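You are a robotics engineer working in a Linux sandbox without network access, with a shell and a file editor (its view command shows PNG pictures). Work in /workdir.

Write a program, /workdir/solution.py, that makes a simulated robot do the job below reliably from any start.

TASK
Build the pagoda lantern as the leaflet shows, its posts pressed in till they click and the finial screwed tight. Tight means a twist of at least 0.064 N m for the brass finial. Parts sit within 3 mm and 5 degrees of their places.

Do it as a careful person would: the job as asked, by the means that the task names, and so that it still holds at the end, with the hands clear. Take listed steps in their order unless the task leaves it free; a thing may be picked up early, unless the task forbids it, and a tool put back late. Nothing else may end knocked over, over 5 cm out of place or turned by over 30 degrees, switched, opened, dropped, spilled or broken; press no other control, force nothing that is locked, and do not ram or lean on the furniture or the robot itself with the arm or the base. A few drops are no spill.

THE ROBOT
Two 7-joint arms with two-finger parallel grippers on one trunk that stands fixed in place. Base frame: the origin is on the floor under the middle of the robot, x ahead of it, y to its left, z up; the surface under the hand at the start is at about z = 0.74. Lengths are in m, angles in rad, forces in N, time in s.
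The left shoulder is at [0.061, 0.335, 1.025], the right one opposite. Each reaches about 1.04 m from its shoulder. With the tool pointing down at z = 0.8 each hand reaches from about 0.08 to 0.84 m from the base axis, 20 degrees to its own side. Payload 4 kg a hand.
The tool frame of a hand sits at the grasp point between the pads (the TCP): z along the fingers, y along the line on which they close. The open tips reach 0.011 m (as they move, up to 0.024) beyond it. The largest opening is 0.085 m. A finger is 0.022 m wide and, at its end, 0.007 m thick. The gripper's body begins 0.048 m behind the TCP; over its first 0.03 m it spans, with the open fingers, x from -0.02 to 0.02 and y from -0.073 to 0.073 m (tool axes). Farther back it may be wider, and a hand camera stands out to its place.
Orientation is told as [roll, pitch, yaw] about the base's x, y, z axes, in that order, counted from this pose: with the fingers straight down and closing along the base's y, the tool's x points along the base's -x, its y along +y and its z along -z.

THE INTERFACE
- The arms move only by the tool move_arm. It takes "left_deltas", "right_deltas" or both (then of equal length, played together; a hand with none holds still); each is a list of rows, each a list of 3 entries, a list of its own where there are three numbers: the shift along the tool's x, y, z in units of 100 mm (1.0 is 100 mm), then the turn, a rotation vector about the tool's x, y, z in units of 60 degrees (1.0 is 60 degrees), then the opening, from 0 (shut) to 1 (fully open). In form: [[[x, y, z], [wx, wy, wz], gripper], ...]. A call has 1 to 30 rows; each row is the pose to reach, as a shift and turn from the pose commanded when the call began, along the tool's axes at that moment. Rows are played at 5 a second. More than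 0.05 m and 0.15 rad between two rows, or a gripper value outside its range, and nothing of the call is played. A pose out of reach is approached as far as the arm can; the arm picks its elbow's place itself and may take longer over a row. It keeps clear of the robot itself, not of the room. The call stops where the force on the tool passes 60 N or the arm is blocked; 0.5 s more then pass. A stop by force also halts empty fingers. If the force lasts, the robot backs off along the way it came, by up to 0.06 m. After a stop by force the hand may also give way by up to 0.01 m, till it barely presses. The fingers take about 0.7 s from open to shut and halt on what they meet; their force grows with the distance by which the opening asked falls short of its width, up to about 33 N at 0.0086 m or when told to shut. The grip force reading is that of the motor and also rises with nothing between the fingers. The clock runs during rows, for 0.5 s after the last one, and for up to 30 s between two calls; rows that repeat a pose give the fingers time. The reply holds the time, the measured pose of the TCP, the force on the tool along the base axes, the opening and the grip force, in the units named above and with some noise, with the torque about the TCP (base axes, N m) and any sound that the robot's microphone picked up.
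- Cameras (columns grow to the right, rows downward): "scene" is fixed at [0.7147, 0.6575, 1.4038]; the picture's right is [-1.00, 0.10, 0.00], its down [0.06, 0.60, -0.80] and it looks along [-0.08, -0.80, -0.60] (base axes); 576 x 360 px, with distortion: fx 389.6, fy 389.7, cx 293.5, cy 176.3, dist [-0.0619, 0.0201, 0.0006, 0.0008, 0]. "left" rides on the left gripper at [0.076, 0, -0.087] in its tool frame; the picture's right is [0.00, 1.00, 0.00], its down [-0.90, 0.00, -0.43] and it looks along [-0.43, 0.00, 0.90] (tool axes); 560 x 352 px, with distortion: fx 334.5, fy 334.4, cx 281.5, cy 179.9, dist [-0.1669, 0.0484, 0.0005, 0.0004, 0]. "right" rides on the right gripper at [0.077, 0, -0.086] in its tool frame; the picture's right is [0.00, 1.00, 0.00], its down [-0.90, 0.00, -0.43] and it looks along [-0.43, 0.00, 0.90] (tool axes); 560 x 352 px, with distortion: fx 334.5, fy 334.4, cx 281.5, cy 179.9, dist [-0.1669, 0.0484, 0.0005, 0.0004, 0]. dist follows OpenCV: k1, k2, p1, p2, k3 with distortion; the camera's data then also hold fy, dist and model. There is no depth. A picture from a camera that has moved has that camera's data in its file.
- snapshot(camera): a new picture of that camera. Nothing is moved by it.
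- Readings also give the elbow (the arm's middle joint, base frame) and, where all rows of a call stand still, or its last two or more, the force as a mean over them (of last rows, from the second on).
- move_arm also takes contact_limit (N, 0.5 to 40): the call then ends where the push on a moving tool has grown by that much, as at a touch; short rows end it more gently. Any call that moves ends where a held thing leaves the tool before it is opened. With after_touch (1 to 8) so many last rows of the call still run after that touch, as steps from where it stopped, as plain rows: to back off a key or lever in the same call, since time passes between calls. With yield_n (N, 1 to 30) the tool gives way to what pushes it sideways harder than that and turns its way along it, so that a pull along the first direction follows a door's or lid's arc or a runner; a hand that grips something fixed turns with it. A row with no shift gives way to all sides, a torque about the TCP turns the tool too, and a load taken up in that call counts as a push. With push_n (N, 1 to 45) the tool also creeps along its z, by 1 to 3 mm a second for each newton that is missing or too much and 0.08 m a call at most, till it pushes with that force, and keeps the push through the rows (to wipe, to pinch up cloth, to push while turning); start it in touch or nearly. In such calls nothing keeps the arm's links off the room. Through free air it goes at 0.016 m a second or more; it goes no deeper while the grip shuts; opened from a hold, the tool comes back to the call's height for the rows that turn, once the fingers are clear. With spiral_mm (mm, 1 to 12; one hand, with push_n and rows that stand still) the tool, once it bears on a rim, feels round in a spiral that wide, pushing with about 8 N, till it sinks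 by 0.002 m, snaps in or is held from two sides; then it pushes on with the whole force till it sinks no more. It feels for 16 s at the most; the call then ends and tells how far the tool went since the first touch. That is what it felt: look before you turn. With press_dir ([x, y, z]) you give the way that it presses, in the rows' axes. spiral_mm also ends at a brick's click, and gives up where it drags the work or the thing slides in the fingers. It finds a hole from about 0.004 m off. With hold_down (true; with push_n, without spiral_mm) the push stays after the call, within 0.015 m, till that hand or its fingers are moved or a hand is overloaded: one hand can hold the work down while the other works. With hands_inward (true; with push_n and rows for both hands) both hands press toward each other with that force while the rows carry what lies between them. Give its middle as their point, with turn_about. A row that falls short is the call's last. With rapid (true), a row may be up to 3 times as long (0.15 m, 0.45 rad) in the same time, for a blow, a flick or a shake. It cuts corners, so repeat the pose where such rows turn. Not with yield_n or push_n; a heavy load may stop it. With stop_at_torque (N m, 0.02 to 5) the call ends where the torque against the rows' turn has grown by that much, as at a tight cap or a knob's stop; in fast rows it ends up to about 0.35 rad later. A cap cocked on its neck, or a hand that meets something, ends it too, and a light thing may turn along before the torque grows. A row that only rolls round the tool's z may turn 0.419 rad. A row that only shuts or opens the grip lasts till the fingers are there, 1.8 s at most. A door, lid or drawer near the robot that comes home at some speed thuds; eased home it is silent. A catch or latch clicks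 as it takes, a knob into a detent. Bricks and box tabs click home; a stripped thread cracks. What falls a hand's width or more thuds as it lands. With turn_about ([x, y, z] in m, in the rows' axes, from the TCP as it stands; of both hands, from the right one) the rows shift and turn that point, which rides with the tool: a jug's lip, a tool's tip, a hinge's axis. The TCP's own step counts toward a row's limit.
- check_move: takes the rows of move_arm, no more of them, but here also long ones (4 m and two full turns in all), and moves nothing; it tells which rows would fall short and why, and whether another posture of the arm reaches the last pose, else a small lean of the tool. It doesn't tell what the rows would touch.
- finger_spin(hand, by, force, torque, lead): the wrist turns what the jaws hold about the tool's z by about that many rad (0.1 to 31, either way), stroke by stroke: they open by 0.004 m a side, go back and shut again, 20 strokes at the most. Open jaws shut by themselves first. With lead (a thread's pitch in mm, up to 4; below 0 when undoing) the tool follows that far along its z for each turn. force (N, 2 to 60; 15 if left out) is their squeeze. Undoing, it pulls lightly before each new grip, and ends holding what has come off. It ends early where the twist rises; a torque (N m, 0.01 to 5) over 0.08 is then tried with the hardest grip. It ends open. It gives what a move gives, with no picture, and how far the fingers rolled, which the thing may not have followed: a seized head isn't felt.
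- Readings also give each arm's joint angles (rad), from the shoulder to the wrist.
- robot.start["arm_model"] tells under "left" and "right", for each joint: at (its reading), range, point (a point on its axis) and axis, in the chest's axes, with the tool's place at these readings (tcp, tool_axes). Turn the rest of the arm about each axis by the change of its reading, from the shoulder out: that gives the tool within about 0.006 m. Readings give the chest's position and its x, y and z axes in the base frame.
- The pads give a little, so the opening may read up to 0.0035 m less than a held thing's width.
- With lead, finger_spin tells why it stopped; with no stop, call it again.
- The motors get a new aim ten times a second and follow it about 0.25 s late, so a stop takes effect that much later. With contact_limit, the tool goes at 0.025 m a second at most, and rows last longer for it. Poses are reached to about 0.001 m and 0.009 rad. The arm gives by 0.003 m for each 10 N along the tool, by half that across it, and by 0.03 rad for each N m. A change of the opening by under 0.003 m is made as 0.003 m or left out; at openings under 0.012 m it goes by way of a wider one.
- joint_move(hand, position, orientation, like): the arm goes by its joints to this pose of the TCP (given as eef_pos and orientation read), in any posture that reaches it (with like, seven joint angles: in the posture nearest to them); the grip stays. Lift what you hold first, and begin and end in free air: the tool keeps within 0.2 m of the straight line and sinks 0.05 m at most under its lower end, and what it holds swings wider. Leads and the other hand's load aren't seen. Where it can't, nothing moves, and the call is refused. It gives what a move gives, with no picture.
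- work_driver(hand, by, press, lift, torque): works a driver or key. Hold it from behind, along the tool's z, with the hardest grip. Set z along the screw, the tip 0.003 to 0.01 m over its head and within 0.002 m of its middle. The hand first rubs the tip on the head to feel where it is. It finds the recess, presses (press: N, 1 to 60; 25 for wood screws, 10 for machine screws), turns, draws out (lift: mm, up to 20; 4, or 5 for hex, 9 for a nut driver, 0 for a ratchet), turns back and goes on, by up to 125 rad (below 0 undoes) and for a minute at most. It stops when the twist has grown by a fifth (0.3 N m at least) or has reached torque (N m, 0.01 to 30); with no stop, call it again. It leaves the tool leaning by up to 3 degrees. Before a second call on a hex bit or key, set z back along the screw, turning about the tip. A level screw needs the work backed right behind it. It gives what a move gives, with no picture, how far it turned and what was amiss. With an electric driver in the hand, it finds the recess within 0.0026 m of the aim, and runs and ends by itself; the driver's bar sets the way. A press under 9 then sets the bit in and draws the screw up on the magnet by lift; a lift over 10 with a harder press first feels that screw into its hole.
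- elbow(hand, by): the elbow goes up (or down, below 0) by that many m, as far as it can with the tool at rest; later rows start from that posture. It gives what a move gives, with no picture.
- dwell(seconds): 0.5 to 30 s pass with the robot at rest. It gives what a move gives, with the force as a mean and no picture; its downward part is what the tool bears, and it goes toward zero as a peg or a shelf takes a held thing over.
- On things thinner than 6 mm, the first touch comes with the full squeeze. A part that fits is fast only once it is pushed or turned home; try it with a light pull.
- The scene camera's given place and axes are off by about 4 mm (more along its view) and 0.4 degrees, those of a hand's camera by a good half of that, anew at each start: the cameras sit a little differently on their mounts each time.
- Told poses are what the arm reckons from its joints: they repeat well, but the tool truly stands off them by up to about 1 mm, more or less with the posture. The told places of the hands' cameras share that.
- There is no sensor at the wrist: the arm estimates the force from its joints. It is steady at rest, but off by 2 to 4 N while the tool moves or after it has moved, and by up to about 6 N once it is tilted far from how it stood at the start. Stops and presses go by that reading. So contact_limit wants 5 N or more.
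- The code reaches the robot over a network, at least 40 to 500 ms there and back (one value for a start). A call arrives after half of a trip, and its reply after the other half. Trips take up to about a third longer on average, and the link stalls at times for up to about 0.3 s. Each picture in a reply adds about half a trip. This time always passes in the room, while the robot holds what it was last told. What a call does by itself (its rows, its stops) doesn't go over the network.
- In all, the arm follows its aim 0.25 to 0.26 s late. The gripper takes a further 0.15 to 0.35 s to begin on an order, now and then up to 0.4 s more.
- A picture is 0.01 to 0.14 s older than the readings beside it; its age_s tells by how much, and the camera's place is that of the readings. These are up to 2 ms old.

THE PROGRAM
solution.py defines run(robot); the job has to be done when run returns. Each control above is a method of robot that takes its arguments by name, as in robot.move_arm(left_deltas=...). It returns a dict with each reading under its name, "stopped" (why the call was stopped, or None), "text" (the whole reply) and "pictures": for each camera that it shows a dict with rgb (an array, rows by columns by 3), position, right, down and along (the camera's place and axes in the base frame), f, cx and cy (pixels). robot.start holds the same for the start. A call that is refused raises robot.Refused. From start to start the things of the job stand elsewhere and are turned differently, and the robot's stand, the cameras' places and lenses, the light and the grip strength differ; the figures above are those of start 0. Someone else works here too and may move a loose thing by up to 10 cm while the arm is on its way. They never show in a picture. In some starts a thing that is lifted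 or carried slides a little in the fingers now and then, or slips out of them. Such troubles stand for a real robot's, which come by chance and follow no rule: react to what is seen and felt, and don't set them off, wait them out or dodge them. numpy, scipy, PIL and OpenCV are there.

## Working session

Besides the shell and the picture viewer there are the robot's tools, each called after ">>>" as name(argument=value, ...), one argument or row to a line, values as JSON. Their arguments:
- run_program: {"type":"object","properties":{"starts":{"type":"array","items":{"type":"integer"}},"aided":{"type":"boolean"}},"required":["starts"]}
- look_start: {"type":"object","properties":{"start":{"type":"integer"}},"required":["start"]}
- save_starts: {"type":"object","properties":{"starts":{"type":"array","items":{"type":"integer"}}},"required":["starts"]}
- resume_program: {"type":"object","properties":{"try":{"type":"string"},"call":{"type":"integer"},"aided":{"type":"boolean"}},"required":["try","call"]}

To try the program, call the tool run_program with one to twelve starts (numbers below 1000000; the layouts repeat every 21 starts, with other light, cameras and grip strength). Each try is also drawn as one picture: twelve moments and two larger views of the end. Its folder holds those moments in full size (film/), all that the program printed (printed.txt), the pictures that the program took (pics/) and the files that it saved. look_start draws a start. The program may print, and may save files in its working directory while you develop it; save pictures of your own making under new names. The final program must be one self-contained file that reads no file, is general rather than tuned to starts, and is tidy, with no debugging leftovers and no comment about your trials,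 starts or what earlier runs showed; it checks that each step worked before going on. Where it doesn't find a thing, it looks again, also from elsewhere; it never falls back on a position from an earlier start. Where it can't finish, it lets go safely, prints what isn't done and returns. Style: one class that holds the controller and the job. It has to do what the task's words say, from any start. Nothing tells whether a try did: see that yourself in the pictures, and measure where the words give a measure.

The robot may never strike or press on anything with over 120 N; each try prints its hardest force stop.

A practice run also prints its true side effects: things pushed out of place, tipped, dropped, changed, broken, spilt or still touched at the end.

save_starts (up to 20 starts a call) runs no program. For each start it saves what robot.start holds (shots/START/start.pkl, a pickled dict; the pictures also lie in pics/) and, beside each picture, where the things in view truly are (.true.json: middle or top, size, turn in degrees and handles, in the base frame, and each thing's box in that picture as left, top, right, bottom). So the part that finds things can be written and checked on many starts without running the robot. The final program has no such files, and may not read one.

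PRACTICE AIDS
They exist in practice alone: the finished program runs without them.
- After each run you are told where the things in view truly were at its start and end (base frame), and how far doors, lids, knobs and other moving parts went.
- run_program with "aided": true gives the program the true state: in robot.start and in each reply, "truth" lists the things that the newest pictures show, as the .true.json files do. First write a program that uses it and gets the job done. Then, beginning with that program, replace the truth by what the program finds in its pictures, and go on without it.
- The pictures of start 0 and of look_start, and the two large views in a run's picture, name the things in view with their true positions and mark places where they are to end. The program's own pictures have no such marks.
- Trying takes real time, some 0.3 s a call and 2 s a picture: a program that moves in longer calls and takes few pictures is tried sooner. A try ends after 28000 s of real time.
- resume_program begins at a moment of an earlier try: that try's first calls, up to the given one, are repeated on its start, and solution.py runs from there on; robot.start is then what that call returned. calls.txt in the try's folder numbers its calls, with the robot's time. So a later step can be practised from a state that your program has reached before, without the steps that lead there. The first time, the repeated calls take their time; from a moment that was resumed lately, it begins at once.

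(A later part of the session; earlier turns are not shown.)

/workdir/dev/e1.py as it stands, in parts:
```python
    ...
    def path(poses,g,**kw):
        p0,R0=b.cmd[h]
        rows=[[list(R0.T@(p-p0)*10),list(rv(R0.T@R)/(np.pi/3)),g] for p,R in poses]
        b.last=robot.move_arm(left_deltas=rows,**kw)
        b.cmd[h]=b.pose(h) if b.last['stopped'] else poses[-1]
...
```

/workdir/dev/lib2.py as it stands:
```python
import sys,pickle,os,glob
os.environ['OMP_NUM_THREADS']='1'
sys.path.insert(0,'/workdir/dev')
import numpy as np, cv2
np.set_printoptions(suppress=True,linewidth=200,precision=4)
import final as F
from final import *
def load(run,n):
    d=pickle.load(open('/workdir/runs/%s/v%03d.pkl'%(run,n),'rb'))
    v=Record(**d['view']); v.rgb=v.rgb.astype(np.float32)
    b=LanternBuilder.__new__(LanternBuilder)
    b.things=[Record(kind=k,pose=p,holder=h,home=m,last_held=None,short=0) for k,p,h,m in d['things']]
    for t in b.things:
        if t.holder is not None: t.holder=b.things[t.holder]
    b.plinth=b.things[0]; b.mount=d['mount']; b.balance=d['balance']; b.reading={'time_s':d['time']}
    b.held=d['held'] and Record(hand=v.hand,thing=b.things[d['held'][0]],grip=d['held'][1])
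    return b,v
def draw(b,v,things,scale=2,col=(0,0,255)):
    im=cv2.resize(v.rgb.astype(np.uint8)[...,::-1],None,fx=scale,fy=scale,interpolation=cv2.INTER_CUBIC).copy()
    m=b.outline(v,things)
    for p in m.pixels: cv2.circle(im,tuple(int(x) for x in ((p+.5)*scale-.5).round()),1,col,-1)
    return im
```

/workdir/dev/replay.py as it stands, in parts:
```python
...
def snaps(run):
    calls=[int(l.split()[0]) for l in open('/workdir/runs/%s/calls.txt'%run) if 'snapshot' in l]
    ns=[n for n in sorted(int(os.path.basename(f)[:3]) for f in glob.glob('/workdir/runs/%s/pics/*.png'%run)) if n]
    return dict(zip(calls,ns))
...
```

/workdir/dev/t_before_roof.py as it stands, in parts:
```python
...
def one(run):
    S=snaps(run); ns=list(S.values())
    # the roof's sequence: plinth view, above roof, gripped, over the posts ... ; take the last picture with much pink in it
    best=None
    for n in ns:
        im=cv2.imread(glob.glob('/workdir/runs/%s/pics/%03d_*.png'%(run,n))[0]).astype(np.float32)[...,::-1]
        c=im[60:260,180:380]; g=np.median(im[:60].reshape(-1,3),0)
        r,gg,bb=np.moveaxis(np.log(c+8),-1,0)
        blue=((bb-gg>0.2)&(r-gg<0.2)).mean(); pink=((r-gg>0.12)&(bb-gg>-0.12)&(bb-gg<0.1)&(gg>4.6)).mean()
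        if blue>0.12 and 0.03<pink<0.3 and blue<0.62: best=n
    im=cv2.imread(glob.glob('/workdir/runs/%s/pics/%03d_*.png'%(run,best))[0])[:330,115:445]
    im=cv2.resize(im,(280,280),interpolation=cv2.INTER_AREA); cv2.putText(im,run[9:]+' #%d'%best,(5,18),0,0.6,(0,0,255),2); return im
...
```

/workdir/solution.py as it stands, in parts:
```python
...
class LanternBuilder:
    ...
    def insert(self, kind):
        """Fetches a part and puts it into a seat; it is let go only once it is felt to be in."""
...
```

View /workdir/view/a.png

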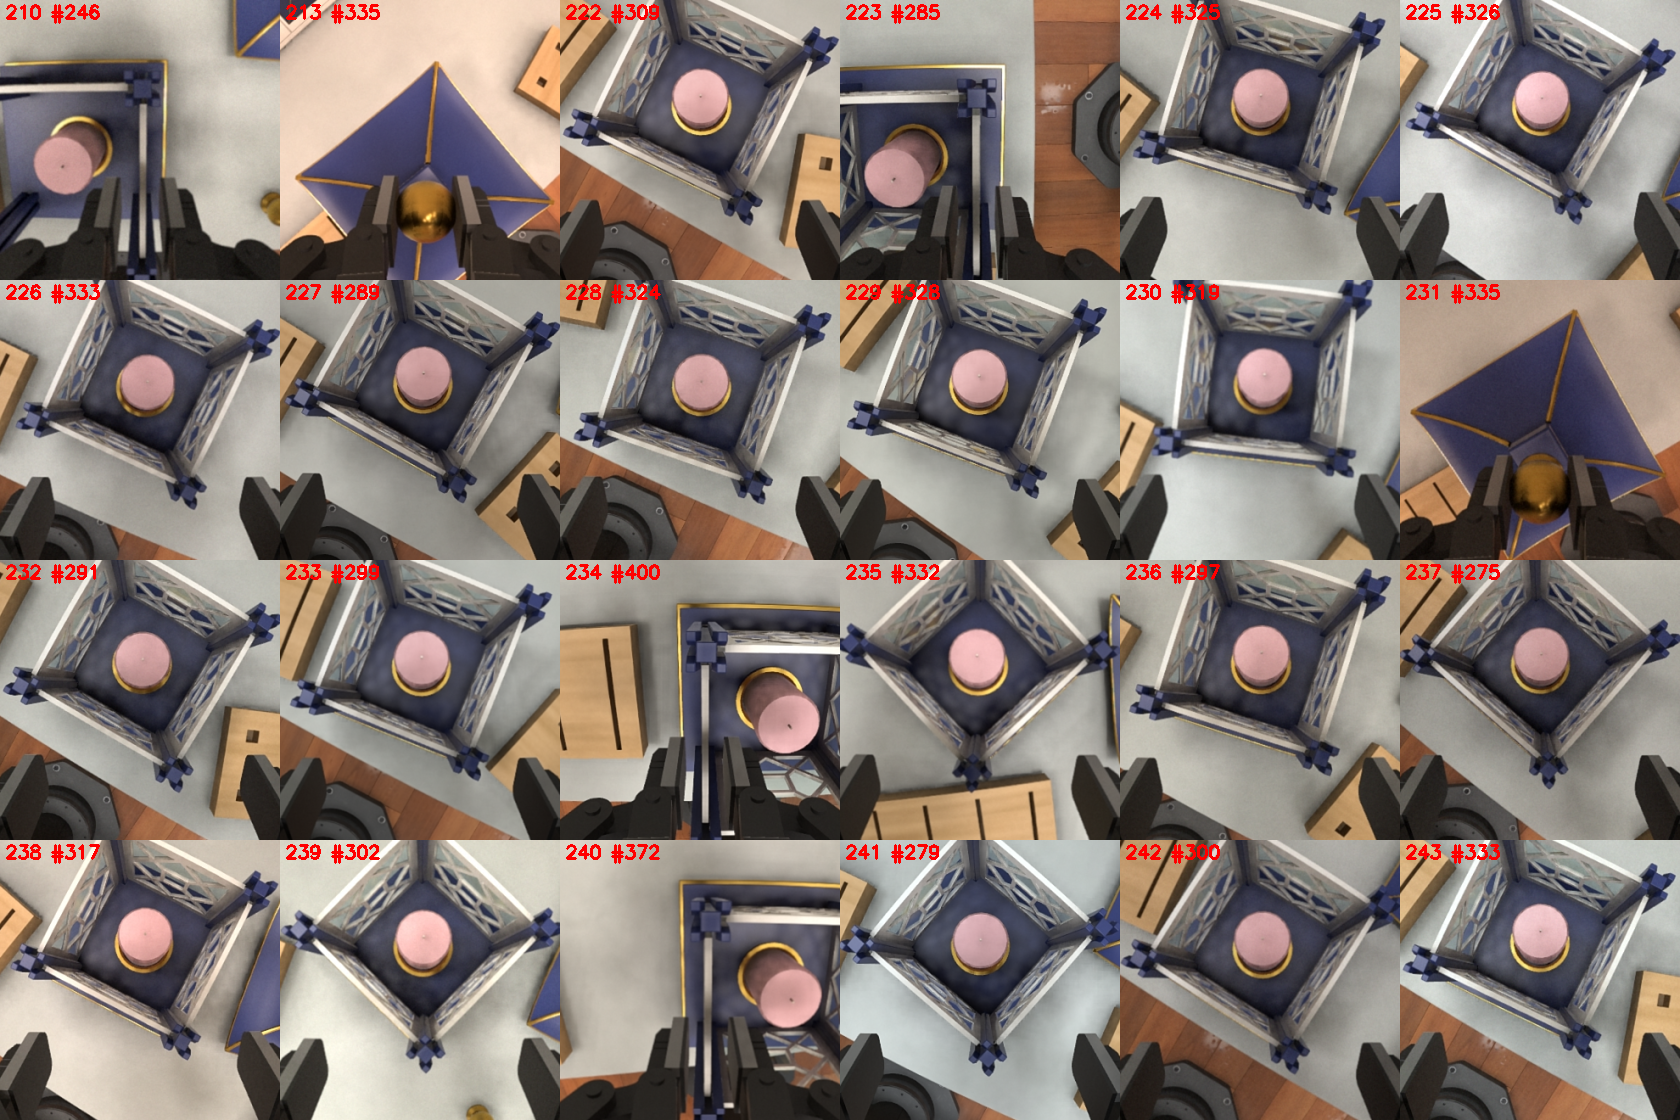

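```bash
cd /workdir && python3 - <<'E'
import sys; sys.path.insert(0,'dev')
from replay import *
t=[]
for run in ('065_start210','065_start213','065_start223','065_start231','066_start234','066_start240'):
    n=list(snaps(run).values())[-10]
    im=cv2.imread(glob.glob('runs/%s/pics/%03d_*.png'%(run,n))[0]); cv2.putText(im,run[9:]+' #%d'%n,(5,18),0,0.6,(0,0,255),2); t.append(im)
cv2.imwrite('view/a.png',np.vstack([np.hstack(t[:3]),np.hstack(t[3:])]))
E
cat runs/06[56]_start*/printed.txt | sort | uniq -c; cmp solution.py runs/066_start243/solution.py && echo "same as tried"; grep -n "open(\|truth\|pickle\|import " solution.py
```

```text
     24 Done: the lantern is built.
      1 Setback: the fingers missed the roof
      1 Setback: the finial is no longer where it was
      1 Setback: the finial slipped out of the fingers
      1 Setback: the pane slipped out of the fingers
      2 Setback: the post slipped out of the fingers
      1 Setback: the roof is no longer where it was
      1 Setback: the votive is no longer where it was
      1 Setback: the votive slipped out of the fingers
same as tried
6:import re
7:from copy import copy, deepcopy
8:from functools import partial
9:from types import SimpleNamespace as Record
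11:import cv2
12:import numpy as np
13:from scipy.ndimage import (binary_dilation, binary_opening, distance_transform_edt, gaussian_filter1d, label,
15:from scipy.spatial import ConvexHull
16:from scipy.spatial.transform import Rotation
```

View /workdir/view/a.png

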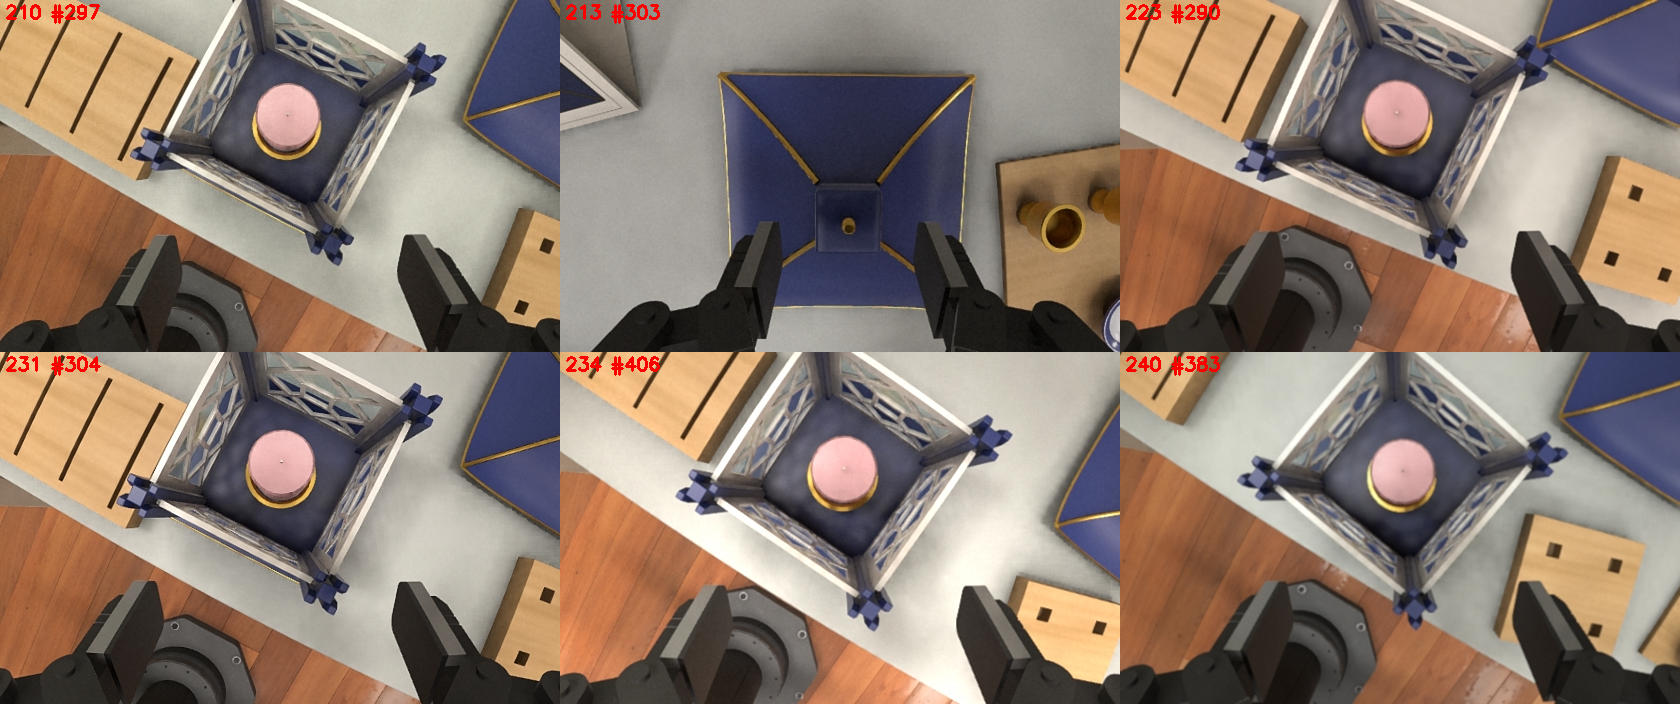

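```bash
cd /workdir && python3 - <<'E'
import sys; sys.path.insert(0,'dev')
from replay import *
run='065_start213'; ns=list(snaps(run).values()); t=[]
for n in ns[-13:-9]:
    im=cv2.imread(glob.glob('runs/%s/pics/%03d_*.png'%(run,n))[0]); cv2.putText(im,run[9:]+' #%d'%n,(5,18),0,0.6,(0,0,255),2); t.append(im)
cv2.imwrite('view/a.png',np.vstack([np.hstack(t[:2]),np.hstack(t[2:])]))
E
```

```text
(no output)
```

View /workdir/view/a.png

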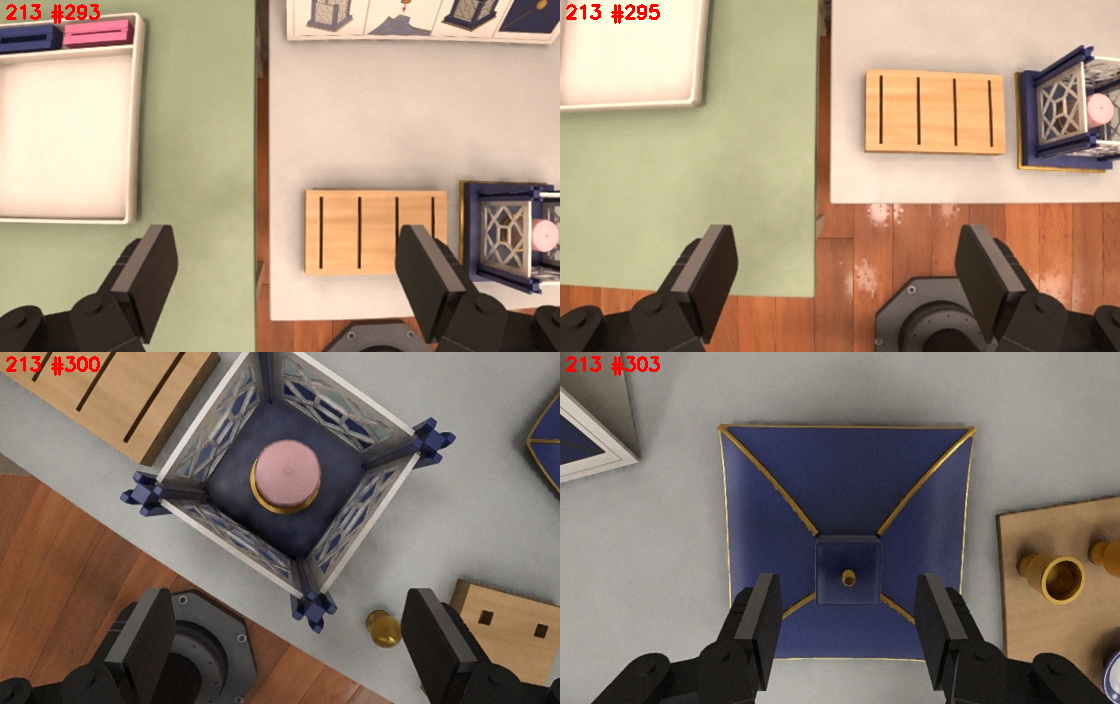

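```bash
cd /workdir && cmp solution.py dev/solution_065.py && echo identical && python3 -m py_compile solution.py && echo compiles && wc -l solution.py && grep -nE "open\(|pickle|np\.load|imread|imwrite|truth|TODO" solution.py; grep -nE "^(class|def) " solution.py
```

```text
identical
compiles
1539 solution.py
95:class Setback(Exception):
99:def pose(x=0.0, y=0.0, z=0.0, yaw=0.0, lean=0.0, side=0.0):
109:def tool(*numbers, **named):
114:def tool_numbers(tools, near=0.0):
122:def wrap(angle):
126:def unit(vectors):
130:def raised(poses, by):
134:def placed(poses, points):
139:def distance(first, second):
143:def yaw_of(frame):
147:def upright(frame):
151:def look_up(table_map, points):
157:def box_points(box, count=2):
165:def middle(thing):
169:def fingertip(opening):
174:def hand_points(opening):
193:def stances(kind):
202:def kit():
217:def seats(kind):
230:def solid(colour, points, sharp=True):
237:def slab(length, width, bottom, top, x=0.0, y=0.0):
242:def lathed(*profile, sides=32):
248:def rods(radius, *path):
258:def fourfold(colour, *pieces):
286:def hand_shape(opening):
296:def cast(origin, rays, bodies):
311:def told_camera(picture):
318:def project(view, camera, points):
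329:def rays_through(view, camera, pixels):
336:def nudge(numbers):
348:def likeness(colours, name):
360:class LanternBuilder:
1538:def run(robot):
```

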